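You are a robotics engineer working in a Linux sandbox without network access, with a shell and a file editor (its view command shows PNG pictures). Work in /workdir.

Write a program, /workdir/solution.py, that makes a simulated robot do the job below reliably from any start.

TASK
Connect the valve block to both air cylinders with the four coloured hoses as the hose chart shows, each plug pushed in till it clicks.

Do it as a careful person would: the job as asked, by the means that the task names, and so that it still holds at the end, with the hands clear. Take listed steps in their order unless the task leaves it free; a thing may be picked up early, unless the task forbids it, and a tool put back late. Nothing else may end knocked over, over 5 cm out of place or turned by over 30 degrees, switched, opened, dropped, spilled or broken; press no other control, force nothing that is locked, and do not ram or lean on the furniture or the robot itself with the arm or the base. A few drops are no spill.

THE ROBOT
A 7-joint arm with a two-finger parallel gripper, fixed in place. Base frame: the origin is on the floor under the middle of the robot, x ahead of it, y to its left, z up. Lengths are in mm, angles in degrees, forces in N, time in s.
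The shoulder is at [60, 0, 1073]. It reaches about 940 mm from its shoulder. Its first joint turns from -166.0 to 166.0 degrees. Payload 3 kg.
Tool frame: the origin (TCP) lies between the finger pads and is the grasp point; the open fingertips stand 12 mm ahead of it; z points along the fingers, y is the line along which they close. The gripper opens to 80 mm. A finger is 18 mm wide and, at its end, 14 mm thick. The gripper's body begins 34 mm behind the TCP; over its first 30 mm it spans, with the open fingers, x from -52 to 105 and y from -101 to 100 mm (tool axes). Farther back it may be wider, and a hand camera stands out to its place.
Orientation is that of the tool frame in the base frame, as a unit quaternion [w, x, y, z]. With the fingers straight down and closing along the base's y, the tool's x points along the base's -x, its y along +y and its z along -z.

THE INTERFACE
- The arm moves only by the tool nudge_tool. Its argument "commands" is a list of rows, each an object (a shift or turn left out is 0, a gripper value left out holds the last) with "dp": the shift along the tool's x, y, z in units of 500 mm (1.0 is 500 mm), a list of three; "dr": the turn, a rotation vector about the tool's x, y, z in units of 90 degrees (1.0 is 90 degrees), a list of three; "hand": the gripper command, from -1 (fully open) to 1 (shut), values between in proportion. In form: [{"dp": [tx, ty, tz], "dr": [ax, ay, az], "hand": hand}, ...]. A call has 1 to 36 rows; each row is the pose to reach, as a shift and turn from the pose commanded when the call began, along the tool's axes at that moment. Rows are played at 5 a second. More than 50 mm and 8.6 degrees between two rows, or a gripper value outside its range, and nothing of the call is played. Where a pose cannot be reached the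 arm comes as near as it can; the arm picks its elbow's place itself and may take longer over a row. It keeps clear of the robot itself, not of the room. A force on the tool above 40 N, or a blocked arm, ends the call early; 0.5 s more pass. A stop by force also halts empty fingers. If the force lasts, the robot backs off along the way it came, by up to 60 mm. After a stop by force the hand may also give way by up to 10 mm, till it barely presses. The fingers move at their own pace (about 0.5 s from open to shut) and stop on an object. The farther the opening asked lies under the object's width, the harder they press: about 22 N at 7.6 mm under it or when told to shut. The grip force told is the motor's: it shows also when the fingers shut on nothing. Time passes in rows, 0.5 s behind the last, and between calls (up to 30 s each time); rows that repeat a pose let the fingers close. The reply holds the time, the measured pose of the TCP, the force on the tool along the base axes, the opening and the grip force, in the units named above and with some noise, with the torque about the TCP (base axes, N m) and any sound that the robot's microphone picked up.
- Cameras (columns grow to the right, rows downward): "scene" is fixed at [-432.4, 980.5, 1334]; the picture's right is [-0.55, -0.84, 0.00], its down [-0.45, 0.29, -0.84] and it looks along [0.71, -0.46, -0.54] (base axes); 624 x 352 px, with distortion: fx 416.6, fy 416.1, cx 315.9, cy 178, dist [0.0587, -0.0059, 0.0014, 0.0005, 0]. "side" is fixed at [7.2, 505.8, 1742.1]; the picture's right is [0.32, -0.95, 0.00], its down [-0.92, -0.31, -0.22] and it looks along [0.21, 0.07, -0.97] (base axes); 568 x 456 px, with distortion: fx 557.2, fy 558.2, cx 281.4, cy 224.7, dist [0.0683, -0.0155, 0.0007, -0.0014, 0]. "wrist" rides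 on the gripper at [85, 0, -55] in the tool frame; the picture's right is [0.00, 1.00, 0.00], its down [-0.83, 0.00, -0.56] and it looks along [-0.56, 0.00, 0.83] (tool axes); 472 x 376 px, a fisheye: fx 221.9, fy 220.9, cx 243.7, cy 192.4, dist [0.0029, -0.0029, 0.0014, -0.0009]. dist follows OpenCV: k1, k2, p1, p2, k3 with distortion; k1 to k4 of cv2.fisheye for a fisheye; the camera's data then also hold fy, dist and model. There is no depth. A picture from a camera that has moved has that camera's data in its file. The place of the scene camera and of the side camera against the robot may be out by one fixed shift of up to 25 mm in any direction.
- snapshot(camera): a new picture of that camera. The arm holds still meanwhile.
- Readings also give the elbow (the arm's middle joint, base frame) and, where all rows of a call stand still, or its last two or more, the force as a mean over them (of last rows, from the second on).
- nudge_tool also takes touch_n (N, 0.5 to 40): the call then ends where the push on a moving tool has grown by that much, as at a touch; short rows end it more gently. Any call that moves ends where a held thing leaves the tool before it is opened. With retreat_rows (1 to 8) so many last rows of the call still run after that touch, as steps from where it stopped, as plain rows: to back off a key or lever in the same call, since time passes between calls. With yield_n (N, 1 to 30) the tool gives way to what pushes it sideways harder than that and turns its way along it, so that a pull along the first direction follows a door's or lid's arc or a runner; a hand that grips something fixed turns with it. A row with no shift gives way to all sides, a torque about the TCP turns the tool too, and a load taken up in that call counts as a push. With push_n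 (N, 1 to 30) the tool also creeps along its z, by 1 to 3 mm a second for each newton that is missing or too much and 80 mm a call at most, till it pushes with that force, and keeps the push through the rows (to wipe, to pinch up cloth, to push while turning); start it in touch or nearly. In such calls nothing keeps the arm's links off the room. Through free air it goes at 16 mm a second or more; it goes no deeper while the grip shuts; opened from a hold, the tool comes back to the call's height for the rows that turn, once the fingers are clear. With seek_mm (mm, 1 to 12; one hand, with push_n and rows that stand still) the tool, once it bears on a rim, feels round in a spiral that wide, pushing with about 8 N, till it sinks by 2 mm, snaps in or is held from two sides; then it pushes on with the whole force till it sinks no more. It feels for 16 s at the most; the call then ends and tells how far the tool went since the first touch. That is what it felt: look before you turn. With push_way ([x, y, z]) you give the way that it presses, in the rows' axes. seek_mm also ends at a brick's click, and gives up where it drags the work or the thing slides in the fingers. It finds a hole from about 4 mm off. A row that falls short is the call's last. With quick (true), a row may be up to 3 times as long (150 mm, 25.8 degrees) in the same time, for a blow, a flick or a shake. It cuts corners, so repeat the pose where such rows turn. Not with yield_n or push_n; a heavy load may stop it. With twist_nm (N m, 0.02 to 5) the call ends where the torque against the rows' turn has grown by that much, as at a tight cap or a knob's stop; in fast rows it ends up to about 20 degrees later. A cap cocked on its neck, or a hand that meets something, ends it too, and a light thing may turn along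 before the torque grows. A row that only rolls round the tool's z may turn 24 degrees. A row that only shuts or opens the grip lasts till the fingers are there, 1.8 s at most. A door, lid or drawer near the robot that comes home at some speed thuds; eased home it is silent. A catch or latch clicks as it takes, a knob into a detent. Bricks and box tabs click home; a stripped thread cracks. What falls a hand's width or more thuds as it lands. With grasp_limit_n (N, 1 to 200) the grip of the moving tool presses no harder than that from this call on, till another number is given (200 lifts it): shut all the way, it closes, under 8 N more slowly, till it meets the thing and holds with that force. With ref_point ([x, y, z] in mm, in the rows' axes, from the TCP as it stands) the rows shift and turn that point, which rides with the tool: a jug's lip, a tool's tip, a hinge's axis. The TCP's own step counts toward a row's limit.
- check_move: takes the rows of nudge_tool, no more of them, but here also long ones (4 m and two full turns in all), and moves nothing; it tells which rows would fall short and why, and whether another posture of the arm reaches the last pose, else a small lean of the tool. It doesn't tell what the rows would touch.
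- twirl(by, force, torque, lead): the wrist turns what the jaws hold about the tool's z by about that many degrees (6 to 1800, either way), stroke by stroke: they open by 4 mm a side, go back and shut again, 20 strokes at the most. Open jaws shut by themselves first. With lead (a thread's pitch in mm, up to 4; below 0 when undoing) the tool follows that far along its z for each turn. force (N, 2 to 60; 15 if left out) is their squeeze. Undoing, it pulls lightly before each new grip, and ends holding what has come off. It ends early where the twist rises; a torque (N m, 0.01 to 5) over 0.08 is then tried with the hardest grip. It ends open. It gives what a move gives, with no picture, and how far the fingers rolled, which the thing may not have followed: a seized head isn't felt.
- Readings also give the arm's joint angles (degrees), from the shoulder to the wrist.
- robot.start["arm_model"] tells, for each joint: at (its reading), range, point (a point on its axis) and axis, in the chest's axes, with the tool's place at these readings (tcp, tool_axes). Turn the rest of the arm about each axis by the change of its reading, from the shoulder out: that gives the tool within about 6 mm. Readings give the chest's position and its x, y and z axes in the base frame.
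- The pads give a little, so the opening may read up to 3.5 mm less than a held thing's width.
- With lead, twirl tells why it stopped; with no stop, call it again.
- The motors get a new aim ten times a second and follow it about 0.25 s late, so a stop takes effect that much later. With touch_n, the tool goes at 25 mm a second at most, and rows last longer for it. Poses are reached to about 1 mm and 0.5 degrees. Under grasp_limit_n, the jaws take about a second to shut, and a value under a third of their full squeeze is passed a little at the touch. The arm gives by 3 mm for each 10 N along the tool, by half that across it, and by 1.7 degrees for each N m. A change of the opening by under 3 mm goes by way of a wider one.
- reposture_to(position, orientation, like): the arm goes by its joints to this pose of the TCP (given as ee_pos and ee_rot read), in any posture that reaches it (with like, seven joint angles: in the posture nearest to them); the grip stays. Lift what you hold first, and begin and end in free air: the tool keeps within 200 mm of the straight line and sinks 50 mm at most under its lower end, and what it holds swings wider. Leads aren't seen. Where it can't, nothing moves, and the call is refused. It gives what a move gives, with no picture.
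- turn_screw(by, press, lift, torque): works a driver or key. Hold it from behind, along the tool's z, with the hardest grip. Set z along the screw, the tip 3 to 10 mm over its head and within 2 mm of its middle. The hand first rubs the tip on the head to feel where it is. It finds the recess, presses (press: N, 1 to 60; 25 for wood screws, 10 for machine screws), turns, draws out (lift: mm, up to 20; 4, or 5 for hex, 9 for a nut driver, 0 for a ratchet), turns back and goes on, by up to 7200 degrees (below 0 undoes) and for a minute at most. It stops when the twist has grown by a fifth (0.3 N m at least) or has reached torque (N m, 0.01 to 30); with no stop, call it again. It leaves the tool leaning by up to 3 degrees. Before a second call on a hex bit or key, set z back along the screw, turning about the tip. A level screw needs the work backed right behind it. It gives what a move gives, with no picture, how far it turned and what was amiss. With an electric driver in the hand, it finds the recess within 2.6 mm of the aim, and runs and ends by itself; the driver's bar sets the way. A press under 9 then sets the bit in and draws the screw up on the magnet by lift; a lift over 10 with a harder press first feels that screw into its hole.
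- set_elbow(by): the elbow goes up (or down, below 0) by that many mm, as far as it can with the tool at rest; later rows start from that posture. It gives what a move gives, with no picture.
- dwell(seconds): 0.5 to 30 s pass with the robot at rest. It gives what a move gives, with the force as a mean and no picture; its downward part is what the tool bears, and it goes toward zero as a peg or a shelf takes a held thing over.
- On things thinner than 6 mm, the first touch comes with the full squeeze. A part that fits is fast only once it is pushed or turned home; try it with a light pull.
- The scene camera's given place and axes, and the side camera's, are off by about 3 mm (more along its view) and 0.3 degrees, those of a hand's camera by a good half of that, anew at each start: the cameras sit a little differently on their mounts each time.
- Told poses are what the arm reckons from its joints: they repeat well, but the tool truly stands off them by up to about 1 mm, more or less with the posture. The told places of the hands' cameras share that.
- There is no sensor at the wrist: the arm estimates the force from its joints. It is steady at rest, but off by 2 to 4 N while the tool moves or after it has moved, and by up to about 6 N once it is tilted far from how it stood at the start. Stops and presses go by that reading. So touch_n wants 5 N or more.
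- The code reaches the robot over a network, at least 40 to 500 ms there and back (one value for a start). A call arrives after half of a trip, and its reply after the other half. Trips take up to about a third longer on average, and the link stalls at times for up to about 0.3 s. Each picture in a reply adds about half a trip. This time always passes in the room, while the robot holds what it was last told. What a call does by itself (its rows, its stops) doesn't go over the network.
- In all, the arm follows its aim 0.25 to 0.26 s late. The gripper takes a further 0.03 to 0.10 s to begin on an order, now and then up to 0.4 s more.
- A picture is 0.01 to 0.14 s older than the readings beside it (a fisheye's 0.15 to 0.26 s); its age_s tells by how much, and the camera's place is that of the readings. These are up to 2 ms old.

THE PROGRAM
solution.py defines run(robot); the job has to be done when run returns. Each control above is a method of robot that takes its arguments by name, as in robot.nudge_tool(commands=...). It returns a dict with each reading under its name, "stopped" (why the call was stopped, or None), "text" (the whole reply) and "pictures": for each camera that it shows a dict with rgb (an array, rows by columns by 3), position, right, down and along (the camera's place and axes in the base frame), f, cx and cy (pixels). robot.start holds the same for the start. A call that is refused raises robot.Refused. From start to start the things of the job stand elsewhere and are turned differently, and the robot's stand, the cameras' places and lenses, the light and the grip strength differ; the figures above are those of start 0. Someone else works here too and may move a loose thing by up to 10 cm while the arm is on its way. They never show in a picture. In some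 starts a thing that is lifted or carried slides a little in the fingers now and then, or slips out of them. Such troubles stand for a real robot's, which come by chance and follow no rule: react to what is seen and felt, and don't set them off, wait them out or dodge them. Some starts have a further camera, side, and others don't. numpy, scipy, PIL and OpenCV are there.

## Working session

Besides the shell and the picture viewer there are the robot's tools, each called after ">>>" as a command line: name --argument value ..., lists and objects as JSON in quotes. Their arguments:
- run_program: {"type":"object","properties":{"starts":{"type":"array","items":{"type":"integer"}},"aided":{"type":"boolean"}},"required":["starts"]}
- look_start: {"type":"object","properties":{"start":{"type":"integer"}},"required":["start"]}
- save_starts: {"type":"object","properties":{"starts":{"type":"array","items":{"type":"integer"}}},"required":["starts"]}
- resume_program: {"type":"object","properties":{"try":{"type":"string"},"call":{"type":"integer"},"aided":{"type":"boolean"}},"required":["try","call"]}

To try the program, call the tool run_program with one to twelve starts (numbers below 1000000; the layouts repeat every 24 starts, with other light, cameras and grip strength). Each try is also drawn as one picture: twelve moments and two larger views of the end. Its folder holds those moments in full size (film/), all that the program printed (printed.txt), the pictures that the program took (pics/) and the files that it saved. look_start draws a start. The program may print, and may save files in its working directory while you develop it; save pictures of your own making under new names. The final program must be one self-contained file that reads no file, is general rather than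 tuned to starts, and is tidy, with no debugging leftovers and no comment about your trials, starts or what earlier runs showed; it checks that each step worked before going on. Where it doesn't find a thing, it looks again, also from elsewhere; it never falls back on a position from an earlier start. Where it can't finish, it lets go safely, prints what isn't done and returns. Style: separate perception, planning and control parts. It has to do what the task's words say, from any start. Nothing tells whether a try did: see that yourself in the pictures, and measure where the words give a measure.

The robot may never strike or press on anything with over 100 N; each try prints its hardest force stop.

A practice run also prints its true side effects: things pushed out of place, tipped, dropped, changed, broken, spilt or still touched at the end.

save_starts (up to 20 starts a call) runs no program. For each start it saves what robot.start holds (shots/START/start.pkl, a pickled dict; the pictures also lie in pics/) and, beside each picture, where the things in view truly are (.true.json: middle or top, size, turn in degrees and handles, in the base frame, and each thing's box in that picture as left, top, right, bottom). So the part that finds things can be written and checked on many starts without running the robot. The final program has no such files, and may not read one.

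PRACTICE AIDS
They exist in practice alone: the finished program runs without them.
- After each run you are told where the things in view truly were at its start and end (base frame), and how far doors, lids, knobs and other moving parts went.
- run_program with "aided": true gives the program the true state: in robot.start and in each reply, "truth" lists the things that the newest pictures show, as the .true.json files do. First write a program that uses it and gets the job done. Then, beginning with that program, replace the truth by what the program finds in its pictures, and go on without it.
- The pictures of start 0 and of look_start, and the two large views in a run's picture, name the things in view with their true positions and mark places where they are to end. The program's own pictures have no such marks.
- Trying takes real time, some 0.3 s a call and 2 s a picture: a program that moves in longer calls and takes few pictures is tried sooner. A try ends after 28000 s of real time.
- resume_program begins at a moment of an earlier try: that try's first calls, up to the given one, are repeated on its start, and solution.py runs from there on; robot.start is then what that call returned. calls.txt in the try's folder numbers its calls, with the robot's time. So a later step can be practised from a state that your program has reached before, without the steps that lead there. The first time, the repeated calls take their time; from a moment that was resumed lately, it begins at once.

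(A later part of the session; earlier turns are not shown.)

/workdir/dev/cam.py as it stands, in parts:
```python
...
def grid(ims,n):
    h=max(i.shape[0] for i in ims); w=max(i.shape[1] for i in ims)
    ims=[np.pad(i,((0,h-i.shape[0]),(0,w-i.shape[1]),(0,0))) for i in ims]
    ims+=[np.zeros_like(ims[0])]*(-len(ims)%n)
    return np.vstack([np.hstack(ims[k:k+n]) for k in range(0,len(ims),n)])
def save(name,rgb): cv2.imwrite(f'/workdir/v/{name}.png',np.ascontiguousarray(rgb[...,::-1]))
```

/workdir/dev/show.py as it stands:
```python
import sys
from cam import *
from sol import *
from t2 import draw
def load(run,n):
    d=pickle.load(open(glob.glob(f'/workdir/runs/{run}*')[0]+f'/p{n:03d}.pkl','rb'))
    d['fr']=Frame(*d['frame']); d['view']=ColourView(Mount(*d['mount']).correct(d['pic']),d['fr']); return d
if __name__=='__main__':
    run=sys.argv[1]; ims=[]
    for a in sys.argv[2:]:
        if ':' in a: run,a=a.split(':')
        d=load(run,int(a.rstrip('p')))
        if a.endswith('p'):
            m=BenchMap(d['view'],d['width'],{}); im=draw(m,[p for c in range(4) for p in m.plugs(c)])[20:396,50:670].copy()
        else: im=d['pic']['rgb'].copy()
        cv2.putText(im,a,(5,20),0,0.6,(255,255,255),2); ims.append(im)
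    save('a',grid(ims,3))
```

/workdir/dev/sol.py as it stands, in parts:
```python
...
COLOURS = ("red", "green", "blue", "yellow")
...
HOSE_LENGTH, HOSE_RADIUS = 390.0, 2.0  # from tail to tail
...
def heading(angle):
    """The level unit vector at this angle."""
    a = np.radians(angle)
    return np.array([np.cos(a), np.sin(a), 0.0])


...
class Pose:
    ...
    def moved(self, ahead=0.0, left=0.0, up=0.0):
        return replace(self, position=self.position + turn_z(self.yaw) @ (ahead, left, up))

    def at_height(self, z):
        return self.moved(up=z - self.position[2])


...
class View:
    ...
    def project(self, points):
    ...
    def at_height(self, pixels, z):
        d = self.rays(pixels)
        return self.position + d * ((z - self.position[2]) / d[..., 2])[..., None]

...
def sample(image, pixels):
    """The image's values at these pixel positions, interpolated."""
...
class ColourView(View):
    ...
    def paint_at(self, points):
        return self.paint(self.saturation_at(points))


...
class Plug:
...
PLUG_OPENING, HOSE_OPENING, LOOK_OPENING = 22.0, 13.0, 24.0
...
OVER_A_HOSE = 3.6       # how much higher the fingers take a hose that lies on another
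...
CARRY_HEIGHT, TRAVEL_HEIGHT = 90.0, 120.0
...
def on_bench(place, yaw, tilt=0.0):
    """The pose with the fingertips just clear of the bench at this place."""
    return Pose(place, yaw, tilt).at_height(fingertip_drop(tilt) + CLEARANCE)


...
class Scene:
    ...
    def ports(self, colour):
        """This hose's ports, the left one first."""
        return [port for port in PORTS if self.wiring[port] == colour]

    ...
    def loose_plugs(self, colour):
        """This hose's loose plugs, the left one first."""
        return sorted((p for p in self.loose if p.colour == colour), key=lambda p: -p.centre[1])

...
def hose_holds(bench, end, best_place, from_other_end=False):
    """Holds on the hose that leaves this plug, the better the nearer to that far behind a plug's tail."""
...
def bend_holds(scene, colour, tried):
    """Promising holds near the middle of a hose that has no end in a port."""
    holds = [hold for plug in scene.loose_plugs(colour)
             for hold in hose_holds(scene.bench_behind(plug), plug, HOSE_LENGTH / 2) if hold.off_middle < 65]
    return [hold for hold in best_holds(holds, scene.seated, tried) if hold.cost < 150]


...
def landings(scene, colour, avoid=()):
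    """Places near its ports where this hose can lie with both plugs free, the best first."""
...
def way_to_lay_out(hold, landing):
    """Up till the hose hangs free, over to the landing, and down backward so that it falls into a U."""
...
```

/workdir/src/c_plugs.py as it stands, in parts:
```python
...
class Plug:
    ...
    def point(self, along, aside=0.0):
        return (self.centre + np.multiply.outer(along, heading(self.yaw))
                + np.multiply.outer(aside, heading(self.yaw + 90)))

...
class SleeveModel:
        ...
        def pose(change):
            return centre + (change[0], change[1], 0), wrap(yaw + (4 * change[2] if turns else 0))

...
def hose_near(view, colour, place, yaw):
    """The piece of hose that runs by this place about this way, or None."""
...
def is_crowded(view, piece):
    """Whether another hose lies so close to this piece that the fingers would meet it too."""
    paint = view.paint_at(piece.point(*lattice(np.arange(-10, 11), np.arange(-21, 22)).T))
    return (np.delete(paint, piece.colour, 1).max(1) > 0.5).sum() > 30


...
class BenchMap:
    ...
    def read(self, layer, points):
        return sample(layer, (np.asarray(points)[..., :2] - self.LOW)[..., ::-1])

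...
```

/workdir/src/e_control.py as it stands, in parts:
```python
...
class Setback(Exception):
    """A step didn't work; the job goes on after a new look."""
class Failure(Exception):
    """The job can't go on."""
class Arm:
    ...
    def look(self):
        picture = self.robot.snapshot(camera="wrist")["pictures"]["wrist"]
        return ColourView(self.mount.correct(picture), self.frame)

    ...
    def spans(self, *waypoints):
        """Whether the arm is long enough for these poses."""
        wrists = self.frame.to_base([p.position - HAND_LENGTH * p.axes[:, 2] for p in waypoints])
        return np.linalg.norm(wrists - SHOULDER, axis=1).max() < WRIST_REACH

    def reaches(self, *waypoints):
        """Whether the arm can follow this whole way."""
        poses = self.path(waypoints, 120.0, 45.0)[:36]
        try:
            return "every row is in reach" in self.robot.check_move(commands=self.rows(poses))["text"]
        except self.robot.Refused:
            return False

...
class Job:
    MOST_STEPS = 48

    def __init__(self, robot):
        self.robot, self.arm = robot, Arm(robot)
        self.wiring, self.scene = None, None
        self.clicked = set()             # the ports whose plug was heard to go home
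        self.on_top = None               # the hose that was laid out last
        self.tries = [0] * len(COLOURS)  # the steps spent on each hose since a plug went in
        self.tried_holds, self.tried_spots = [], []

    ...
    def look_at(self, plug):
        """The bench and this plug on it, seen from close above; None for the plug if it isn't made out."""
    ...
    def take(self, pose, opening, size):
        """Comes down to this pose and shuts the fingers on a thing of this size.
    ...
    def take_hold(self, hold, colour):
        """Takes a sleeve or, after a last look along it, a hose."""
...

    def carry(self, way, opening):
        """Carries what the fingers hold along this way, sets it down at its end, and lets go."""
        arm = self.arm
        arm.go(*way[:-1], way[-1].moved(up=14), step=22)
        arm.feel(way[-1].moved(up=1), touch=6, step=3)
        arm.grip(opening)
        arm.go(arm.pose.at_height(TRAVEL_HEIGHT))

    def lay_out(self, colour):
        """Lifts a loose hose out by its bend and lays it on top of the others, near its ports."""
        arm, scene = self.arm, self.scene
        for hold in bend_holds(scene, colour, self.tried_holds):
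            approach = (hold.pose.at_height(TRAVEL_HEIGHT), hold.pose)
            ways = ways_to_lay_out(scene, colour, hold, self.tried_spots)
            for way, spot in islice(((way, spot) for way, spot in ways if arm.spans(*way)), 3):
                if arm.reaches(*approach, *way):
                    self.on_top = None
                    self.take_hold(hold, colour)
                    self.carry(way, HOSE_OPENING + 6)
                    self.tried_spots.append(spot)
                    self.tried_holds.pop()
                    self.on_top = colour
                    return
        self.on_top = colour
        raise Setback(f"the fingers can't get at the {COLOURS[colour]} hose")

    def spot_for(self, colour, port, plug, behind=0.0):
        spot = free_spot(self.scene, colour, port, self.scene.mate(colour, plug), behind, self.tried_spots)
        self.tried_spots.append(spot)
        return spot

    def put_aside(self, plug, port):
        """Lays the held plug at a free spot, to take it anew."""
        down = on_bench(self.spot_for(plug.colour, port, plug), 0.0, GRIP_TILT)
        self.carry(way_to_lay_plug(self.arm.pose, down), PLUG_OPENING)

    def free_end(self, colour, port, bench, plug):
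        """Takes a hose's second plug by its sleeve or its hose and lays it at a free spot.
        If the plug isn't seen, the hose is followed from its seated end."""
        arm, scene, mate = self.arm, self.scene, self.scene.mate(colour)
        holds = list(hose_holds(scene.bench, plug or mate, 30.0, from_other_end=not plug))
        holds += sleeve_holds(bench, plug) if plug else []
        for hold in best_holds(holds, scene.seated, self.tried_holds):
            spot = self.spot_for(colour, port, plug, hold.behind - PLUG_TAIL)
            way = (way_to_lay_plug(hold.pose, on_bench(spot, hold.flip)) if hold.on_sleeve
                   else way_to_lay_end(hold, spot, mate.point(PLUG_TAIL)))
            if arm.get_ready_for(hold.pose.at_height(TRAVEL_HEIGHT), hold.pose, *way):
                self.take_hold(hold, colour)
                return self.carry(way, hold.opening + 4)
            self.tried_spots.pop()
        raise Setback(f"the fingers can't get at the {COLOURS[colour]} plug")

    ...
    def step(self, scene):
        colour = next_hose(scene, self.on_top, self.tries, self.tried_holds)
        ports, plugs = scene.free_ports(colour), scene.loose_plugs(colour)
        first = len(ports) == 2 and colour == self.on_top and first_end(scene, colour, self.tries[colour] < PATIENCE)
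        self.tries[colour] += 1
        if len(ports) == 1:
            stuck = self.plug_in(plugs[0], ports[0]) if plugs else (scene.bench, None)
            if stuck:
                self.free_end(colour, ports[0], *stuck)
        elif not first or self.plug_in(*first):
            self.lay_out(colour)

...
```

```bash
cd /workdir; cat src/a_head.py src/c_plugs.py; diff src_v3/e_control.py src/e_control.py; cat dev/build.sh dev/brief.sh
```

```text
"""Connect the valve block to both air cylinders as the hose chart shows.

Lengths are in mm, angles in degrees. Most of the work is done in the rig frame: its origin is on
the bench under the middle of the row of ports, x points into the ports, y to the left and z up.

Parts: geometry, perception (pictures to poses), planning (poses to moves) and control.
"""
from contextlib import suppress
from dataclasses import dataclass, field, replace
from itertools import islice, takewhile

import cv2
import numpy as np
from scipy import ndimage, optimize
from scipy.spatial.transform import Rotation

# ======================================================================================
# Geometry: sizes of the parts, frames and cameras
# ======================================================================================

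COLOURS = ("red", "green", "blue", "yellow")
BLUE = COLOURS.index("blue")
PORT_NAMES = ("CLAMP IN", "CLAMP OUT", "A", "B", "C", "D", "FEED OUT", "FEED IN")
PORT_Y = np.array([224.5, 145.5, 57.0, 19.0, -19.0, -57.0, -145.5, -224.5])
PORTS, VALVE_PORTS = range(8), (2, 3, 4, 5)
PORT_Z = 36.0
COLLAR_RADIUS, COLLAR_LENGTH = 6.5, 4.5

# A plug, along its axis from the middle of its coloured sleeve.
SLEEVE_RADIUS, SLEEVE_HALF, PLUG_TIP, PLUG_TAIL = 6.5, 14.0, 24.0, -22.0
HOSE_LENGTH, HOSE_RADIUS = 390.0, 2.0  # from tail to tail

USUAL_BENCH_HEIGHT = 740.0  # a first guess only: the height is then seen and felt
BENCH_FRONT, BENCH_RIGHT = -290.0, -300.0

# The rig as boxes (low corner, high corner).
VALVE_BODY = ((9, -78, 0), (69, 78, 68))
SOLENOIDS = (((30, 8, 68), (66, 68, 88)), ((30, -68, 68), (66, -8, 88)))
COILS = (((34, 22, 88), (62, 54, 112)), ((34, -54, 88), (62, -22, 112)))
CYLINDERS = (((9, 130, 0), (55, 240, 64)), ((9, -240, 0), (55, -130, 64)))
RIG_BOXES = np.array((VALVE_BODY,) + SOLENOIDS + COILS + CYLINDERS, float)
ROD_AND_CHART_BOXES = np.array([((20, -280, 0), (45, 280, 45)), ((65, -400, 0), (300, 400, 280))], float)

# The wrist camera in the tool frame; its axes are the picture's right, down and along.
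CAMERA_PLACE = np.array([85.0, 0.0, -55.0])
CAMERA_AXES = np.array([(0.0, 1.0, 0.0), (-0.829, 0.0, -0.559), (-0.559, 0.0, 0.829)])

SHOULDER = np.array([60.0, 0.0, 1073.0])
HAND_LENGTH, WRIST_REACH = 207.0, 785.0  # from the TCP to the wrist, and from there to the shoulder
UP = np.array([0.0, 0.0, 1.0])


def heading(angle):
    """The level unit vector at this angle."""
    a = np.radians(angle)
    return np.array([np.cos(a), np.sin(a), 0.0])


def unit(v):
    return v / (np.linalg.norm(v) + 1e-9)


def turn_z(angle):
    return Rotation.from_euler("z", angle, degrees=True).as_matrix()


def wrap(angle):
    return (angle + 180.0) % 360.0 - 180.0


def bearing(v):
    return float(np.degrees(np.arctan2(v[1], v[0])))


def lattice(*axes):
    """All combinations of the values on these axes, one to a row."""
    return np.stack(np.meshgrid(*axes, indexing="ij"), -1).reshape(-1, len(axes)).astype(float)


@dataclass
class Frame:
    """An upright frame, given in the robot's base frame."""
    origin: np.ndarray = field(default_factory=lambda: np.zeros(3))
    yaw: float = 0.0

    @property
    def axes(self):
        return turn_z(self.yaw)

    def to_base(self, points):
        return np.asarray(points) @ self.axes.T + self.origin

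    def from_base(self, points):
        return (np.asarray(points) - self.origin) @ self.axes


@dataclass
class Pose:
    """A pose of the tool: the camera's side faces yaw, and the fingers lean that way by tilt."""
    position: np.ndarray
    yaw: float = 0.0
    tilt: float = 0.0

    @property
    def axes(self):
        x = heading(self.yaw) * np.cos(np.radians(self.tilt)) + UP * np.sin(np.radians(self.tilt))
        y = heading(self.yaw - 90)
        return np.column_stack([x, y, np.cross(x, y)])

    def moved(self, ahead=0.0, left=0.0, up=0.0):
        return replace(self, position=self.position + turn_z(self.yaw) @ (ahead, left, up))

    def at_height(self, z):
        return self.moved(up=z - self.position[2])


@dataclass
class Mount:
    """By how much the wrist camera sits off its stated pose, in its own axes."""
    shift: np.ndarray = field(default_factory=lambda: np.zeros(3))
    turn: np.ndarray = field(default_factory=lambda: np.zeros(3))

    SPREAD = np.array([1.5, 1.5, 3.5, 0.2, 0.2, 0.2])

    def correct(self, picture):
        axes = np.array([picture[k] for k in ("right", "down", "along")], float)
        right, down, along = Rotation.from_rotvec(self.turn, degrees=True).as_matrix() @ axes
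        return dict(picture, position=picture["position"] + self.shift @ axes, right=right, down=down, along=along)


class View:
    """A picture with its camera, placed in the given frame."""

    def __init__(self, picture, frame=None):
        frame = frame or Frame()
        self.picture = picture
        self.rgb = np.asarray(picture["rgb"])
        u, _, vt = np.linalg.svd(np.array([picture[k] for k in ("right", "down", "along")], float))
        self.axes = u @ vt @ frame.axes
        self.position = frame.from_base(np.asarray(picture["position"], float))
        self.focal = np.array([picture["f"], picture.get("fy", picture["f"])], float)
        self.centre = np.array([picture["cx"], picture["cy"]], float)
        self.fisheye = picture.get("model") == "fisheye"
        self.dist = np.asarray(picture.get("dist", np.zeros(5)), float)

    def _distort(self, xy):
        x, y = xy[..., 0], xy[..., 1]
        r2, k = np.minimum(x * x + y * y, 3.0), self.dist
        if self.fisheye:
            return xy * (1 + r2 * (k[0] + r2 * (k[1] + r2 * (k[2] + r2 * k[3]))))[..., None]
        gain = 1 + r2 * (k[0] + r2 * (k[1] + r2 * k[4]))
        return np.stack([x * gain + 2 * k[2] * x * y + k[3] * (r2 + 2 * x * x),
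                         y * gain + k[2] * (r2 + 2 * y * y) + 2 * k[3] * x * y], -1)

    def project(self, points):
        q = (np.asarray(points, float) - self.position) @ self.axes.T
        if self.fisheye:
            r = np.hypot(q[..., 0], q[..., 1]) + 1e-9
            xy = q[..., :2] * (np.arctan2(r, q[..., 2]) / r)[..., None]
        else:
            xy = q[..., :2] / np.maximum(q[..., 2:], 1e-3)
        return self._distort(xy) * self.focal + self.centre

    def rays(self, pixels):
        seen = (np.asarray(pixels, float) - self.centre) / self.focal
        xy = seen.copy()
        for _ in range(8):
            xy += seen - self._distort(xy)
        r = np.linalg.norm(xy, axis=-1, keepdims=True) + 1e-9
        angle = r if self.fisheye else np.arctan(r)
        return np.concatenate([xy / r * np.sin(angle), np.cos(angle)], -1) @ self.axes

    def at_height(self, pixels, z):
        d = self.rays(pixels)
        return self.position + d * ((z - self.position[2]) / d[..., 2])[..., None]

    def inside(self, pixels):
        h, w = self.rgb.shape[:2]
        ok = (pixels > 2).all(-1) & (pixels < (w - 3, h - 3)).all(-1)
        if self.fisheye:
            ok &= np.linalg.norm(pixels - self.centre, axis=-1) < 0.48 * w
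        return ok


def sample(image, pixels):
    """The image's values at these pixel positions, interpolated."""
    flat = np.asarray(pixels, np.float32).reshape(-1, 2)
    padded = np.resize(flat, (-(-len(flat) // 1024), 1024, 2))
    values = cv2.remap(image, padded, None, cv2.INTER_LINEAR, borderMode=cv2.BORDER_REPLICATE)
    values = values.reshape((-1,) + image.shape[2:])[:len(flat)]
    return values.reshape(np.shape(pixels)[:-1] + image.shape[2:])


def hidden_by(boxes, eye, points):
    """Which of these points the boxes hide from the eye."""
    d = (eye - points).astype(np.float32)
    d[np.abs(d) < 1e-6] = 1e-6
    hidden = np.zeros(points.shape[:-1], bool)
    for low, high in boxes:
        a, b = (low + 0.5 - points) / d, (high - 0.5 - points) / d
        near, far = np.minimum(a, b).max(-1), np.maximum(a, b).min(-1)
        hidden |= (near < far) & (far > 0) & (near < 1)
    return hidden


def hand_boxes(opening):
    """The hand as boxes in the tool frame: finger ends, finger roots, body, its lug, camera."""
    gap = opening / 2
    left = [((-9, gap, -10), (9, gap + 14, 12)), ((-10, gap + 3, -34), (10, gap + 30, -10))]
    right = [((a[0], -b[1], a[2]), (b[0], -a[1], b[2])) for a, b in left]
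    return np.array(left + right + [((-22, -101, -100), (22, 101, -34)), ((-52, -40, -82), (-22, 40, -46)),
                                    ((22, -22, -90), (70, 22, -60)), ((70, -22, -90), (105, 22, -48))], float)


def tool_pose(start, angles):
    """The tool's place and axes in the base frame at these joint angles."""
    model, chest = start["arm_model"], np.array(start["chest axes"]).T
    place, axes = np.array(model["tcp"]), np.array(model["tool_axes"]).T
    for point, axis, change in reversed(list(zip(model["point"], model["axis"], angles - model["at"]))):
        turn = Rotation.from_rotvec(unit(np.array(axis)) * change, degrees=True).as_matrix()
        place, axes = point + turn @ (place - point), turn @ axes
    return start["chest position"] + chest @ place, chest @ axes


def hidden_by_hand(view, points, opening):
    """Which of these points the fingers and the hand's body hide from the wrist camera."""
    in_tool = (points - view.position) @ view.axes.T @ CAMERA_AXES + CAMERA_PLACE
    return hidden_by(hand_boxes(opening)[:5], CAMERA_PLACE, in_tool)


# ======================================================================================
# Perception: plugs and hoses
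# ======================================================================================

@dataclass
class Plug:
    colour: int
    centre: np.ndarray  # of the sleeve
    yaw: float          # the way its tip points
    fit: float = 1.0    # how well the picture shows a sleeve there, up to 1

    def point(self, along, aside=0.0):
        return (self.centre + np.multiply.outer(along, heading(self.yaw))
                + np.multiply.outer(aside, heading(self.yaw + 90)))

    def reversed(self):
        return replace(self, yaw=wrap(self.yaw + 180))


class SleeveModel:
    """A level sleeve as a pattern: paint inside its outline, none in a band round it."""

    GRID = lattice(np.arange(-21, 21.1, 1.0), np.arange(-11, 11.1, 0.5))

    def __init__(self, view, colour):
        self.view, self.colour = view, colour

    def score(self, centre, yaw):
        axis, ray = heading(yaw), unit(centre - self.view.position)
        along, aside = self.GRID.T
        slant = abs(axis @ ray) / np.linalg.norm(np.cross(axis, ray))
        end = SLEEVE_HALF + slant * np.sqrt(np.maximum(SLEEVE_RADIUS ** 2 - aside ** 2, 0))
        depth = np.minimum(end - np.abs(along), SLEEVE_RADIUS - np.abs(aside))
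        weight = np.tanh(depth / 1.5) * (depth > -4.5)
        points = centre + self.GRID @ np.array([axis, unit(np.cross(axis, ray))])
        saturation = self.view.saturation_at(points)
        full = max(np.median(saturation[depth > 3.5, self.colour]), 0.35)
        paint = np.clip((saturation / full - 0.3) / 0.4, 0, 1)
        covered = np.delete(paint, self.colour, 1).max(1) * (weight > 0)
        return weight @ np.maximum(paint[:, self.colour], 0.5 * covered) / weight[weight > 0].sum()

    def fit(self, centre, yaw, turns=True):
        """The plug that fits best near this pose, at the same height."""
        def pose(change):
            return centre + (change[0], change[1], 0), wrap(yaw + (4 * change[2] if turns else 0))

        size = 3 if turns else 2
        best = optimize.minimize(lambda c: -self.score(*pose(c)), np.zeros(size), method="Nelder-Mead",
                                 options=dict(initial_simplex=2 * np.eye(size + 1, size, -1), xatol=0.05, fatol=1e-3))
        return Plug(self.colour, *pose(best.x), -best.fun)


def hose_behind(view, plug, gap=3.0):
    """How clearly a hose runs on from this far behind the plug's tail, from 0 to 1."""
    along = np.arange(gap, 18.0, 1.5)
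    paths = [plug.point(PLUG_TAIL - along, side + bend * (along - gap) ** 2 / 60)
             for side in (-1.5, 0, 1.5) for bend in np.linspace(-1, 1, 7)]
    return float(view.paint_at(np.array(paths) - 2 * UP)[..., plug.colour].mean(1).max())


def hose_near(view, colour, place, yaw):
    """The piece of hose that runs by this place about this way, or None."""
    aside, turn = lattice(np.arange(-12, 12.1, 0.5), np.arange(-24, 25, 4)).T
    along = np.arange(-10, 10.1, 2)
    offsets = np.stack([np.outer(np.cos(np.radians(turn)), along),
                        np.outer(np.sin(np.radians(turn)), along) + aside[:, None]], -1)
    place = np.r_[place[:2], HOSE_RADIUS]
    points = place + offsets @ turn_z(yaw).T[:2]
    paint = sum(view.paint_at(points + side * heading(yaw + 90))[..., colour] for side in (-1.5, 0, 1.5)).mean(1) / 3
    best = np.argmax(paint - 0.01 * np.abs(aside) - 0.002 * np.abs(turn))
    return Plug(colour, place + aside[best] * heading(yaw + 90), yaw + turn[best]) if paint[best] > 0.4 else None


def is_crowded(view, piece):
    """Whether another hose lies so close to this piece that the fingers would meet it too."""
    paint = view.paint_at(piece.point(*lattice(np.arange(-10, 11), np.arange(-21, 22)).T))
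    return (np.delete(paint, piece.colour, 1).max(1) > 0.5).sum() > 30


def seated_plug(view, port, colour):
    """The plug of this colour that stands in this port, or None."""
    centre = port_place(port) - (SLEEVE_HALF, 0, 0)
    plug = SleeveModel(view, colour).fit(centre - (2, 0, 0), 0.0, turns=False)
    off = plug.centre - centre
    return plug if plug.fit > 0.45 and abs(off[1]) < 5 and -14 < off[0] < 6 else None


class BenchMap:
    """The bench in front of the rig as seen from above: one cell to a mm, rows along x."""

    LOW, SIZE = np.array([-400.0, -380.0]), (430, 840)
    STEP = 4.0

    def __init__(self, view, opening, seated):
        self.view = view
        cells = np.indices(self.SIZE).transpose(1, 2, 0) + self.LOW
        points = np.dstack([cells, np.full(self.SIZE, 4.0)])
        fittings = [((-2 * SLEEVE_HALF - 3 if p in seated else -3, y - 9, PORT_Z - 9), (10, y + 9, PORT_Z + 9))
                    for p, y in enumerate(PORT_Y)]
        coarse = points[::2, ::2]
        hidden = hidden_by(np.vstack([RIG_BOXES, fittings]), view.position, coarse) | hidden_by_hand(view, coarse, opening)
        self.seen = view.inside(view.project(points)) & ~hidden.repeat(2, 0).repeat(2, 1)
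        self.paint = view.paint_at(points)
        # A connected hose slopes down from its ports.
        slope = np.dstack([cells, np.interp(cells[..., 0], (-190, -60), (4.0, PORT_Z))])
        connected = [c for c in range(len(COLOURS)) if sum(p.colour == c for p in seated.values()) == 2]
        self.paint[..., connected] = view.paint_at(slope)[..., connected]
        # Dark things are stray parts, whatever their hue; from close by, they may be the hand's shadow.
        on_top = self.seen & (cells > (BENCH_FRONT + 10, BENCH_RIGHT + 10)).all(-1) & (cells[..., 0] < -10)
        self.strays = self.dark_lumps(sample(view.rgb, view.project(points)), on_top & (view.position[2] > 230))
        self.paint *= (self.seen & (self.strays == 0))[..., None]
        self.any_paint = np.maximum(self.paint.max(-1), self.strays)
        self.other_paint = [np.maximum(np.delete(self.paint, colour, -1).max(-1), self.strays)
                            for colour in range(len(COLOURS))]

    @staticmethod
    def dark_lumps(rgb, within):
        """Where something thicker than a plug's tip is much darker than the bench round it, with a margin."""
        dark = (((rgb + 8.0) / (cv2.medianBlur(rgb, 71) + 8.0)).max(-1) < 0.5) & within
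        core, margin = (cv2.getStructuringElement(cv2.MORPH_ELLIPSE, (size, size)) for size in (9, 21))
        return cv2.dilate(cv2.erode(dark.astype(np.float32), core), margin)

    def read(self, layer, points):
        return sample(layer, (np.asarray(points)[..., :2] - self.LOW)[..., ::-1])

    def room(self, layer, points):
        """How far these points are from the nearest paint in this layer."""
        return self.read(cv2.distanceTransform((layer < 0.5).astype(np.uint8), cv2.DIST_L2, 5), points)

    def plugs(self, colour):
        """The plugs of this colour that lie on the bench, the surest first."""
        layer = self.paint[..., colour]
        thick = cv2.GaussianBlur(layer, (0, 0), 5) * (cv2.blur(layer, (51, 51)) < 0.6)
        peaks = np.argwhere((thick > 0.45) & (thick == ndimage.maximum_filter(thick, 11)))
        model, found = SleeveModel(self.view, colour), []
        for cell in sorted(peaks, key=lambda c: -thick[tuple(c)])[:8]:
            centre = np.r_[cell + self.LOW, SLEEVE_RADIUS]
            plug = model.fit(centre, max(range(0, 180, 15), key=lambda yaw: model.score(centre, yaw)))
            plug = max((plug, plug.reversed()), key=lambda p: hose_behind(self.view, p))
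            # A sleeve ends its hose: what has hose on both sides is a blurred bend.
            plug.fit -= 0.5 * max(hose_behind(self.view, plug.reversed(), gap=-2.0) - 0.3, 0)
            plug.fit *= plug.centre[0] < -5 and not self.read(self.strays, plug.centre)
            if plug.fit > 0.55 and all(np.linalg.norm(plug.centre - p.centre) > 11 for p in found):
                found.append(plug)
        return sorted(found, key=lambda p: -p.fit - 0.3 * hose_behind(self.view, p))

    def trace_hose(self, plug):
        """The likeliest course of the whole hose behind this plug, in points one STEP apart."""
        layer = cv2.GaussianBlur(np.maximum(self.paint[..., plug.colour], 0.3 * self.any_paint), (0, 0), 1.3)
        turns = np.radians([-21, -12, -5, 0, 5, 12, 21])
        starts = lattice(np.arange(-4, 4.1, 2), np.arange(-30, 31, 10))
        tails = self.view.at_height(self.view.project(plug.point(PLUG_TAIL, starts[:, 0])), 4.0)
        paths = tails[:, None, :2]
        ways, scores = np.radians(plug.yaw + 180 + starts[:, 1]), np.zeros(len(starts))
        for _ in range(int(HOSE_LENGTH / self.STEP)):
            parents, turn = np.repeat(np.arange(len(ways)), len(turns)), np.tile(turns, len(ways))
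            ways = ways[parents] + turn
            ends = paths[parents, -1] + self.STEP * np.column_stack([np.cos(ways), np.sin(ways)])
            scores = scores[parents] + self.read(layer, ends) - 1.5 * turn ** 2
            order = np.argsort(-scores)
            cells = np.column_stack([ends / 1.5, ways / 0.2]).round()[order]
            keep = order[np.sort(np.unique(cells, axis=0, return_index=True)[1])[:120]]
            paths = np.concatenate([paths[parents[keep]], ends[keep, None]], 1)
            ways, scores = ways[keep], scores[keep]
        return np.column_stack([paths[0], np.full(len(paths[0]), HOSE_RADIUS)])

    def follow_hose(self, plug):
        """The course of the hose behind this plug, as far as it is seen for the most part."""
        path = self.trace_hose(plug)
        found = np.cumsum(np.where(self.read(self.paint[..., plug.colour], path) > 0.3, 1, -1))
        return path[:found.argmax() + 1]

    def mark_hose(self, plug, mate):
        """Adds the course between these two plugs to the map, also where other hoses hide it."""
        for start, end in ((plug, mate), (mate, plug)):
            path = self.trace_hose(start)
            if np.linalg.norm(path[-1] - end.point(PLUG_TAIL)) < 30:
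                line = (path[:, :2] - self.LOW)[:, ::-1].round().astype(np.int32)
                for colour in set(range(len(COLOURS))) - {plug.colour}:
                    cv2.polylines(self.other_paint[colour], [line], False, 1.0, 2)
                return
292a293,295
>         for ends in map(self.scene.loose_plugs, range(len(COLOURS))):
>             for bench in benches if len(ends) == 2 else ():
>                 bench.mark_hose(*ends)
340,344c343,348
<         found = hose_near(arm.look(), colour, pose.position, pose.yaw)
<         if not found:
<             self.tried_holds.append(pose.position)
<             raise Setback(f"the {COLOURS[colour]} hose isn't where it was")
<         return self.take(Pose(*found), hold.opening, 2 * HOSE_RADIUS)
---
>         view = arm.look()
>         piece = hose_near(view, colour, pose.position, pose.yaw)
>         if not piece or (is_crowded(view, piece) and self.tries[colour] <= 2 * PATIENCE):
>             self.tried_holds += [pose.moved(ahead=along).position for along in (-12, 0, 12)]
>             raise Setback(f"the {COLOURS[colour]} hose " + ("touches another" if piece else "isn't where it was"))
>         return self.take(Pose(piece.centre, piece.yaw).at_height(pose.position[2]), hold.opening, 2 * HOSE_RADIUS)
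357d360
<         places = landings(scene, colour, self.tried_spots)
360,361c363,364
<             for place in islice((p for p in places if arm.spans(*way_to_lay_out(hold, p))), 3):
<                 way = way_to_lay_out(hold, place)
---
>             ways = ways_to_lay_out(scene, colour, hold, self.tried_spots)
>             for way, spot in islice(((way, spot) for way, spot in ways if arm.spans(*way)), 3):
366c369
<                     self.tried_spots.append(place.centre)
---
>                     self.tried_spots.append(spot)
#!/bin/bash
# sol.py: the clean program; solution.py: with logging unless "final" is given
cat /workdir/src/[a-z]_*.py > /workdir/dev/sol.py
if [ "$1" = final ]; then cp /workdir/dev/sol.py /workdir/solution.py; else cat /workdir/dev/sol.py /workdir/dev/z_debug.py > /workdir/solution.py; fi
#!/bin/bash
# brief log of a try
python3 - "$@" <<'P'
import sys,re,glob
for run in sorted(glob.glob('/workdir/runs/'+sys.argv[1]+'*')):
    print('==',run.split('/')[-1]); line=''; full=len(sys.argv)>2; last=''
    for l in open(run+'/log.txt'):
        l=l.rstrip()
        if m:=re.match(r'\s+#\d+ pic (\d+)',l): pic=m[1]
        elif l.startswith('survey'):
            if line: print(line,end=' | ')
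            line=f'p{pic} '+(l.split('-> ')[-1] if full else f"{l.count(':')}in"); last=''
        elif l.startswith('rig'): print(l[:62])
        elif l.startswith('take_hold'):
            m=re.search(r'H(-?\d+)@P\[(-?\d+)\.\d, (-?\d+).*?\]/(-?\d+)/0c(\d+) (\d)',l); line+=f' {"RGBY"[int(m[6])]}hold{m[1]}@{m[2]},{m[3]}/{m[4]}c{m[5]}'
        if '!!' in l:
            t=l.split('!! ')[1][:60]
            if t!=last: line+=' !! '+t
            last=t
        elif l.startswith('look_at'): line+=' '+re.sub(r'\.\d([,\]]) ?',r'\1',re.sub(r'/f0.9[5-9]','',l.split('[_ ')[-1][:-1]))
        elif l.startswith('look_in_hand'): line+=' h'+re.findall(r'f\d\.\d+ -?(\S+)\d\]',l)[0]
        elif l.startswith('push_in'): line+=' IN' if 'True' in l else ' MISS'
        elif l.startswith('take('): e=float(l.split('-> ')[1]); line+=f' up{e:.1f}' if abs(e)>1.2 else ''
        elif l.startswith('carry'): m=re.findall(r'P\[(-?\d+)\.\d, (-?\d+).*?\]/(-?\d+)',l); line+=f' to{m[0][0]},{m[0][1]}/{m[1][2]}'
        elif l.startswith(('inspect','press_home')): line+=' '+l[:100]
        elif 'check_move' in l: line+=' [unreach]'
        elif 'refused' in l: line+=' [refused]'
        elif ' repos' in l: line+=' [repos]'
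        elif ' pop' in l: line+=' POP'
        elif 'thud' in l: line+=' THUD'
        elif 'stopped' in l and 'changed by as' not in l: line+=' STOP:'+l[-40:]
    print(line)
P
```

```bash
cd /workdir; cat src/b_rig.py; ls dev; cat dev/debug*.py 2>/dev/null | head -120
```

```text
# ======================================================================================
# Perception: the rig, its ports and the chart
# ======================================================================================

def box_skin(box, inset=4.0):
    """Points spread over the top and the sides of a box."""
    low, high = np.array(box, float)
    spans = [np.linspace(a + inset, b - inset, n) for a, b, n in zip(low, high, (3, 5, 2))]
    return np.vstack([lattice(spans[0], spans[1], high[2:]),
                      lattice((low[0], high[0]), spans[1], spans[2]),
                      lattice(spans[0], (low[1], high[1]), spans[2])])


class RigFinder:
    """Finds the rig in any picture by its blue solenoids, black coils and pale tops."""

    PARTS = (np.vstack([box_skin(b) for b in SOLENOIDS]),
             np.vstack([box_skin(b) for b in COILS]),
             lattice((13, 26), (-72, -60, -46, 46, 60, 72), (68,)),
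             lattice((14, 24, 40, 50), (135, 146, 224, 235), (64,)),
             lattice((14, 24, 40, 50), (-135, -146, -224, -235), (64,)),
             np.vstack([lattice((-12, -30), np.linspace(-240, 240, 13), (0,)),
                        lattice((15, 30, 45), (-104, 104), (0,))]))
    POINTS = np.vstack(PARTS)
    PART_OF = np.repeat(np.arange(len(PARTS)), [len(p) for p in PARTS])
    GOOD_SCORE = 1.15

    def __init__(self, view):
        self.view = view
        rgb = cv2.GaussianBlur(view.rgb.astype(np.float32), (0, 0), 0.8)
        blue = np.clip(((rgb[..., 2] - rgb[..., :2].max(-1)) / (rgb[..., 2] + 25) - 0.2) / 0.2, 0, 1)
        self.features = np.dstack([blue, np.log(rgb.mean(-1) + 10)]).astype(np.float32)

    def scores(self, origins, yaw):
        """How well the rig fits at each of these origins, which lie close together."""
        axes = turn_z(yaw)
        eye = (self.view.position - origins[len(origins) // 2]) @ axes
        keep = ~hidden_by(RIG_BOXES, eye, self.POINTS)
        pixels = self.view.project(self.POINTS[keep] @ axes.T + origins[:, None])
        values, part = sample(self.features, pixels), self.PART_OF[keep]
        if len(set(part)) < len(self.PARTS):
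            return np.zeros(len(origins))
        blue, light = values[..., 0] * self.view.inside(pixels), values[..., 1]
        bench = np.median(light[:, part == 5], axis=1, keepdims=True)
        pale = np.clip((light - bench) / 0.4, -0.5, 1) * self.view.inside(pixels)
        dark = np.clip((bench - light) / 0.5, -0.5, 1)
        return (blue[:, part == 0].mean(1) - blue[:, part != 0].mean(1)
                + 0.7 * (dark - blue)[:, part == 1].mean(1)
                + 0.3 * sum(pale[:, part == k].mean(1) for k in (2, 3, 4))
                - 0.4 * np.maximum(pale, 0)[:, part == 5].mean(1))

    def best_near(self, origin, yaws, step, reach):
        """The best fit (score, origin, yaw) on a grid round this origin."""
        span = np.arange(-reach, reach + 0.1, step)
        origins = origin + lattice(span, span, (0,))
        scores, yaw = max(((self.scores(origins, y), y) for y in yaws), key=lambda t: t[0].max())
        return scores.max(), origins[scores.argmax()], yaw

    def find(self, bench_z):
        """The rig's frame, if the rig stands at one of the picture's blue patches; else None."""
        count, _, stats, centres = cv2.connectedComponentsWithStats(
            (self.features[..., 0] > 0.6).astype(np.uint8))
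        fits = []
        for k in sorted(range(1, count), key=lambda i: -stats[i, cv2.CC_STAT_AREA])[:12]:
            if self.view.rays(centres[k])[2] > -0.1:
                continue
            spot = self.view.at_height(centres[k], bench_z + 80) - 80 * UP
            _, origin, yaw = max((self.best_near(spot - 42 * heading(y), [y], 8, 48)
                                  for y in bearing(spot) + np.arange(-90, 91, 4)), key=lambda f: f[0])
            fits.append(self.best_near(origin, yaw + np.arange(-4, 4.1), 2, 10))
        score, origin, yaw = max(fits, key=lambda f: f[0], default=(0.0, None, None))
        return Frame(origin, float(yaw)) if score > self.GOOD_SCORE else None


class ColourView(View):
    """A view that also knows how much each pixel shows of each hose colour (paint, 0 to 1)."""

    HUES = np.array([(0.82, -0.38, -0.44), (-0.54, 0.80, -0.26), (-0.59, -0.19, 0.78), (0.58, 0.21, -0.79)])
    GAINS = np.array([1.0, 1.45, 1.0, 1.0], np.float32)  # the green hose is the dullest

    def __init__(self, picture, frame, on_paper=False):
        super().__init__(picture, frame)
        rgb = cv2.GaussianBlur(self.rgb.astype(np.float32), (0, 0), 0.6)
        light = rgb.mean(-1)
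        lit = light >= np.percentile(light, 85 if on_paper else 25)
        tint = np.median(rgb[lit] / light[lit, None], axis=0)
        rgb = rgb / (tint * np.median(light[lit]))
        light = rgb.mean(-1, keepdims=True)
        chroma = rgb - light
        along = chroma @ self.HUES.T
        across = np.sqrt(np.maximum((chroma ** 2).sum(-1, keepdims=True) - along ** 2, 0))
        saturation = (along - 1.2 * np.maximum(across - 0.04, 0)) / (light + 0.12)
        self.saturation = np.maximum(saturation, 0).astype(np.float32)

    @classmethod
    def paint(cls, saturation):
        return np.clip((cls.GAINS * saturation - 0.12) / 0.3, 0, 1)

    def saturation_at(self, points):
        pixels = self.project(points)
        return sample(self.saturation, pixels) * self.inside(pixels)[..., None]

    def paint_at(self, points):
        return self.paint(self.saturation_at(points))


def port_place(port):
    """The middle of the face of this port's collar."""
    return np.array([0.0, PORT_Y[port], PORT_Z])


def collar_place(port):
    """The middle of what is seen of this port's collar from in front and above."""
    return port_place(port) + (COLLAR_LENGTH / 3, 0, 0)


def collar_sighting(view, port):
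    """The pixel where the collar near this port's expected place is seen, or None."""
    middle = collar_place(port)
    ray = unit(middle - view.position)
    across = unit(np.cross(ray, (0.0, 1.0, 0.0)))
    offsets = lattice(*[np.arange(-12, 12.1, 0.5)] * 2) @ np.array([across, np.cross(ray, across)])
    window = np.clip((12 - np.linalg.norm(offsets, axis=1)) / 3, 0, 1)
    spot = middle
    for _ in range(6):
        weight = window * view.paint_at(spot + offsets)[:, BLUE]
        spot = spot + weight @ offsets / (weight.sum() + 1e-6)
    area = weight.sum() * 0.25
    full = np.pi * COLLAR_RADIUS ** 2 * abs(ray[0]) + 2 * COLLAR_RADIUS * COLLAR_LENGTH * np.hypot(*ray[1:])
    if not 0.3 * full < area < 1.5 * full or np.linalg.norm(spot - middle) > 9:
        return None
    return view.project(spot)


def sight_collars(pictures, frame):
    """The collars in these pictures as (picture, port, pixel). The frame, taken from the first
    picture, may be off along that picture's line of sight."""
    collars = np.array([collar_place(p) for p in PORTS])
    views = [ColourView(p, frame) for p in pictures]
    sight = (45, 0, 80) - views[0].position
    shifts = (np.arange(-60, 61, 2)[:, None, None] * sight / -sight[2]
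              + lattice((-6, -3, 0, 3, 6), (-6, -3, 0, 3, 6), (0,))).reshape(-1, 3)
    blue = [sample(cv2.GaussianBlur(v.paint(v.saturation)[..., BLUE], (0, 0), 3), v.project(collars + shifts[:, None]))
            for v in views]
    frame = Frame(frame.to_base(shifts[np.minimum(blue, 0.5).sum((0, 2)).argmax()]), frame.yaw)
    views = [ColourView(p, frame) for p in pictures]
    seen = [(v.picture, port, collar_sighting(v, port)) for v in views for port in PORTS
            if np.linalg.norm(port_place(port) - v.position) < 300]
    return [s for s in seen if s[2] is not None]


def fit_rig(sightings, frame, bench_z=None):
    """The rig's frame and the camera's mount that explain the sighted collars, or None if none do."""
    def unpack(x):
        return Frame(frame.to_base(x[:3]), frame.yaw + x[3]), Mount(x[4:7], x[7:])

    def misses(x):
        rig, mount = unpack(x)
        return np.concatenate([View(mount.correct(picture), rig).project(collar_place(port)) - pixel
                               for picture, port, pixel in sightings])

    def costs(x):
        felt = 0.0 if bench_z is None else frame.origin[2] + x[2] - bench_z
        return np.r_[misses(x), 10 * felt, 0.5 * x[4:] / Mount.SPREAD]

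    if len({port for _, port, _ in sightings}) < 5:
        return None
    x = optimize.least_squares(costs, np.zeros(10), loss="soft_l1").x
    return unpack(x) if np.median(np.abs(misses(x))) < 1.0 else None


def read_chart(picture, frame):
    """The colour that belongs in each port, or None if the chart can't be made out.

    The chart draws the ports in a row, in the rig's order, and each hose as a U under two of them.
    """
    view = ColourView(picture, frame, on_paper=True)
    rays = view.rays(np.indices(view.rgb.shape[:2]).transpose(1, 2, 0)[..., ::-1])
    wall = view.position + rays * ((130 - view.position[0]) / np.maximum(rays[..., :1], 1e-3))
    behind_rig = (wall[..., 2] > -30) & (np.abs(wall[..., 1]) < 380)
    behind_rig &= ~hidden_by(RIG_BOXES + [[-5], [5]], view.position, wall)
    legs = []
    for colour in range(len(COLOURS)):
        count, labels = cv2.connectedComponents(((view.saturation[..., colour] > 0.14) & behind_rig).astype(np.uint8))
        shapes = [np.column_stack(np.nonzero(labels == k)[::-1]) for k in range(1, count)]
        shapes = [s for s in shapes if len(s) > 40 and is_u_shaped(s)]
        if not shapes:
            return None
        legs += [(top[0], colour) for top in leg_tops(max(shapes, key=len))]
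    wiring = [colour for _, colour in sorted(legs)]
    return wiring if len({wiring[p] for p in VALVE_PORTS}) == len(COLOURS) else None


def leg_tops(pixels):
    """The highest spots of the left and of the right half of a shape."""
    left = pixels[:, 0] < (pixels[:, 0].min() + pixels[:, 0].max()) / 2
    return np.array([half[half[:, 1] <= half[:, 1].min() + 2].mean(0) for half in (pixels[left], pixels[~left])])


def is_u_shaped(pixels):
    if np.ptp(pixels[:, 0]) < 15 or len(pixels) > 0.7 * cv2.contourArea(cv2.convexHull(pixels)):
        return False
    tops = leg_tops(pixels)
    mouth = np.linalg.norm(pixels - tops.mean(0), axis=1).min()
    return mouth > 4 and abs(bearing(tops[1] - tops[0])) < 35 and pixels[:, 1].mean() > tops[:, 1].mean()

__pycache__
brief.sh
build.sh
cam.py
ik.py
last4.py
lib.py
mont.py
pushes.py
show.py
sol.py
sol_old.py
t10.py
t11.py
t12.py
t13.py
t14.py
t15.py
t16.py
t17.py
t18.py
t19.py
t2.py
t20.py
t21.py
t22.py
t3.py
t_rig.py
tri.py
v1.py
v2.py
v3.py
x1.py
z_debug.py
```

```bash
cd /workdir; python3 - <<'P'
import re
p='src/e_control.py'; s=open(p).read()
a=s.index('        view = arm.look()\n        piece = hose_near'); b=s.index('    def carry(self')
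s=s[:a]+'''        view = arm.look()
        piece = hose_near(view, colour, pose.position, pose.yaw)
        if not piece or is_covered(view, piece):
            self.tried_holds += [pose.moved(ahead=along).position for along in (-12, 0, 12)]
            raise Setback(f"the {COLOURS[colour]} hose " + ("lies under another" if piece else "isn't where it was"))
        grip = on_bench(piece.centre, piece.yaw)
        grip = grip.moved(up=OVER_A_HOSE) if is_crowded(view, piece) else grip.at_height(pose.position[2])
        return self.take(grip, hold.opening, 2 * HOSE_RADIUS)

'''+s[b:]
a=s.index('    def lay_out(self'); b=s.index('    def spot_for(')
s=s[:a]+'''    def lay_out(self, colour):
        """Lifts a loose hose out by its bend and lays it on top of the others, near its ports."""
        arm, scene = self.arm, self.scene
        places = landings(scene, colour, self.tried_spots)
        for hold in bend_holds(scene, colour, self.tried_holds):
            for place in islice((p for p in places if arm.spans(*way_to_lay_out(hold, p))), 3):
                way = way_to_lay_out(hold, place)
                if arm.reaches(hold.pose.at_height(TRAVEL_HEIGHT), hold.pose, *way):
                    self.on_top = None
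                    self.take_hold(hold, colour)
                    self.carry(way, HOSE_OPENING + 6)
                    self.tried_spots.append(place.centre)
                    self.tried_holds.pop()
                    self.on_top = colour
                    return
        self.lay_out_by_ends(colour)

    def lay_out_by_ends(self, colour):
        """Where the fingers can't get at a hose's bend, moves its plugs to free spots, one at each call."""
        plugs = self.scene.loose_plugs(colour)
        if not plugs:
            raise Setback(f"no plug of the {COLOURS[colour]} hose is seen")
        end = self.tries[colour] % len(plugs)
        self.on_top = colour if self.tries[colour] > 1 else None
        bench, plug = self.look_at(plugs[end])
        self.free_end(colour, self.scene.ports(colour)[end], bench, plug or plugs[end])

'''+s[b:]
s=s.replace('''        """Takes a hose's second plug by its sleeve or its hose and lays it at a free spot.
        If the plug isn't seen, the hose is followed from its seated end."""
        arm, scene, mate = self.arm, self.scene, self.scene.mate(colour)
        holds = list(hose_holds(scene.bench, plug or mate, 30.0, from_other_end=not plug))
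''','''        """Takes a plug by its sleeve or its hose and lays it at a free spot.
        If the plug isn't seen, the hose is followed from its seated end."""
        arm, scene, mate = self.arm, self.scene, self.scene.mate(colour, plug)
        holds = list(hose_holds(scene.bench, plug or mate, 30.0, from_other_end=not plug)) if mate else []
''')
s=s.replace('''        self.tries[colour] += 1
        if len(ports) == 1:''','''        self.tries[colour] += 1
        if self.tries[colour] > self.MOST_TRIES:
            raise Failure(f"nothing helped with the {COLOURS[colour]} hose")
        if len(ports) == 1:''')
s=s.replace("    MOST_STEPS = 48\n","    MOST_STEPS, MOST_TRIES = 60, 12  # in all, and for one hose since the last plug went in\n")
open(p,'w').write(s)
p='src/c_plugs.py'; s=open(p).read()
s=s.replace('''def seated_plug(''','''def is_covered(view, piece):
    """Whether another hose lies across this piece."""
    paint = view.paint_at(piece.point(np.arange(-12, 13)))
    return (np.delete(paint, piece.colour, 1).max(1) > paint[:, piece.colour] + 0.2).sum() > 1


def seated_plug(''')
open(p,'w').write(s)
P
dev/build.sh; python3 -c "import solution"; cat dev/z_debug.py; cat dev/t21.py
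```

```text
# ---- development only ----
import pickle as _pk
_log = open("log.txt", "w")
def _L(*a):
    print(*a, file=_log, flush=True)
def _f(x):
    if isinstance(x, Pose): return f"P{np.round(x.position,1).tolist()}/{x.yaw:.0f}/{x.tilt:.0f}"
    if isinstance(x, Plug): return f"{COLOURS[x.colour]}{np.round(x.centre[:2],1).tolist()}/{x.yaw:.0f}/f{x.fit:.2f}"
    if isinstance(x, Scene): return "seated " + " ".join(f"{k}:{v.centre[0]+14:.0f}/{v.fit:.2f}" for k, v in sorted(x.seated.items())) + " loose " + " ".join(f"{COLOURS[p.colour][0]}{p.centre[0]:.0f},{p.centre[1]:.0f}/{p.yaw:.0f}/{p.fit:.2f}" for p in x.loose)
    if isinstance(x, Hold): return f"H{x.behind:.0f}@{_f(x.pose)}c{x.cost:.0f}"
    if isinstance(x, (list, tuple)): return "[" + " ".join(_f(v) for v in x) + "]"
    if isinstance(x, float): return f"{x:.2f}"
    if isinstance(x, np.ndarray): return str(np.round(x, 1).tolist())
    if isinstance(x, (BenchMap, View)): return "_"
    return str(x)[:160]
_N = {"pic": 0, "call": 0}
def _trace(cls, name):
    fn = getattr(cls, name)
    def w(self, *a, **k):
        try:
            r = fn(self, *a, **k)
        except Exception as e:
            _L(f"{name}({_f(a) if name != 'step' else ''}) !! {e}"); raise
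        _L(f"{name}({_f(a)}) -> {_f(r)}")
        return r
    setattr(cls, name, w)
for _n in ("survey", "look_at", "look_in_hand", "take", "take_hold", "lay_out", "free_end", "spot_for", "aim", "push_in", "feel_bench", "put_aside", "connect", "press_home"):
    _trace(Job, _n)
class _Robot:
    def __init__(s, r): s._r = r; s.start = r.start; s.Refused = r.Refused
    def __getattr__(s, n):
        fn = getattr(s._r, n)
        def w(**k):
            try:
                r = fn(**k)
            except s.Refused as e:
                _L(f"  {n} refused: {e}"); raise
            _N["call"] += 1
            a = _J[0].arm
            if n == "snapshot":
                if k["camera"] == "wrist":
                    _pk.dump(dict(pic=r["pictures"]["wrist"], truth=r.get("truth"), frame=(a.frame.origin, a.frame.yaw), mount=(a.mount.shift, a.mount.turn), pose=(a.pose.position, a.pose.yaw, a.pose.tilt), width=a.width), open(f"p{_N['pic']:03d}.pkl", "wb"))
                    _L(f"  #{_N['call']} pic {_N['pic']}"); _N["pic"] += 1
            elif n == "check_move":
                if "every row is in reach" not in r["text"]: _L("  check_move:", r["text"][:300].replace("\n", " "))
            else:
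                old = a.reading; a.reading = r
                _L(f"  #{_N['call']} t{r['time']:.0f} {n[:5]} {len(k.get('commands', []))} {_f(a.pose)} F{np.round(a.force).astype(int).tolist()} w{a.width} q{np.round(r['joint angles']).astype(int).tolist()} {r.get('heard') or ''} {(r['stopped'] or '')[:60]}")
                a.reading = old
            return r
        return w
_J = []
_init = Job.__init__
def _i(self, robot):
    _J[:] = [self]; _init(self, robot)
Job.__init__ = _i
_find = Job.find_rig
def _fr(self):
    _find(self); _L("rig", _f(self.arm.frame.origin), f"{self.arm.frame.yaw:.2f}", "mount", _f(self.arm.mount.shift), np.round(self.arm.mount.turn, 2), self.wiring)
Job.find_rig = _fr
_run = run
def run(robot):
    _run(_Robot(robot))

_carry = Job.carry
def _c(self, way, opening):
    _L("carry to", _f(way[-3]), _f(way[-1])); _carry(self, way, opening)
Job.carry = _c

_insp = Job.inspect
def _in(self):
    global seated_plug
    old, out = seated_plug, []
    def sp(v, p, c):
        r = old(v, p, c); out.append(f"{r.centre[0]+14:.1f}/{r.fit:.2f}" if r else "none"); return r
    seated_plug = sp
    try: return _insp(self)
    finally: seated_plug = old; _L("inspect", *out)
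Job.inspect = _in
from show import *
import re,sys
ims=[];rows=[]
for run in sorted(sum((glob.glob(f'/workdir/runs/{a}*') for a in sys.argv[1:]),[])):
    L=open(run+'/log.txt').read().split('\n'); pic=0
    for i,l in enumerate(L):
        if m:=re.match(r'\s+#\d+ pic (\d+)',l): pic=int(m[1])
        if l.startswith('take(') and '13.00 4.00' in l:
            m=re.search(r'P(\[.*?\])/(\S+)/',l); p=np.array(eval(m[1])); yaw=float(m[2])
            c=int(re.search(r' (\d)\]\)',L[i+1])[1])
            d=load(run.split('/')[-1],pic); v=d['view']
            piece=Plug(c,np.r_[p[:2],HOSE_RADIUS],yaw)
            def area(al,asd):
                g=lattice(np.arange(*al),np.arange(-asd,asd+.1,1.0))
                return int((np.delete(v.paint_at(piece.point(*g.T)),c,1).max(1)>0.5).sum())
            a,b=area((-10,11),8),area((-10,11),21)
            res=l.split(')')[1][:22]
            if a or b or '!!' in res:
                g=np.indices((200,200)).transpose(1,2,0)/3.-33
                pts=np.r_[p[:2],2.]-g[...,:1]*heading(yaw)-g[...,1:]*heading(yaw+90)
                im=sample(v.rgb,v.project(pts)).copy()
                for s in (-1,1): cv2.rectangle(im,(int(100+s*19.5),100-27),(int(100+s*61),100+27),(255,255,255),1)
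                cv2.putText(im,f'{run[-3:]} p{pic} {COLOURS[c][0]} {a} {b}',(3,14),0,.45,(255,255,255),1); cv2.putText(im,res,(3,194),0,.4,(255,255,255),1); ims.append(im)
            rows.append((a,b))
print(len(rows),len(ims))
save('a',grid(ims,9))
```

```bash
cd /workdir/dev; cat > t23.py <<'P'
from show import *
import re,sys
ims=[];n=0
for run in sorted(sum((glob.glob(f'/workdir/runs/{a}*') for a in sys.argv[1:]),[])):
    L=open(run+'/log.txt').read().split('\n'); pic=0
    for i,l in enumerate(L):
        if m:=re.match(r'\s+#\d+ pic (\d+)',l): pic=int(m[1])
        if l.startswith('take(') and '13.00 4.00' in l:
            m=re.search(r'P(\[.*?\])/(\S+)/',l); p=np.array(eval(m[1])); yaw=float(m[2])
            c=int(re.search(r' (\d)\]\)',L[i+1])[1])
            d=load(run.split('/')[-1],pic); v=d['view']
            piece=Plug(c,np.r_[p[:2],HOSE_RADIUS],yaw)
            a,b=is_covered(v,piece),is_crowded(v,piece)
            res=l.split(')')[1][:22]; n+=1
            if a or b or '!!' in res:
                g=np.indices((200,200)).transpose(1,2,0)/3.-33
                pts=np.r_[p[:2],2.]-g[...,:1]*heading(yaw)-g[...,1:]*heading(yaw+90)
                im=sample(v.rgb,v.project(pts)).copy()
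                for s in (-1,1): cv2.rectangle(im,(int(100+s*19.5),100-27),(int(100+s*61),100+27),(255,255,255),1)
                cv2.putText(im,f'{run[-3:]} p{pic} {COLOURS[c][0]} cov{int(a)} cr{int(b)}',(3,14),0,.45,(255,255,255),1); cv2.putText(im,res,(3,194),0,.4,(255,255,255),1); ims.append(im)
print(n,len(ims))
if ims: save('a',grid(ims,7))
P
python3 t23.py 025 027 028 029
```

```text
240 29
```

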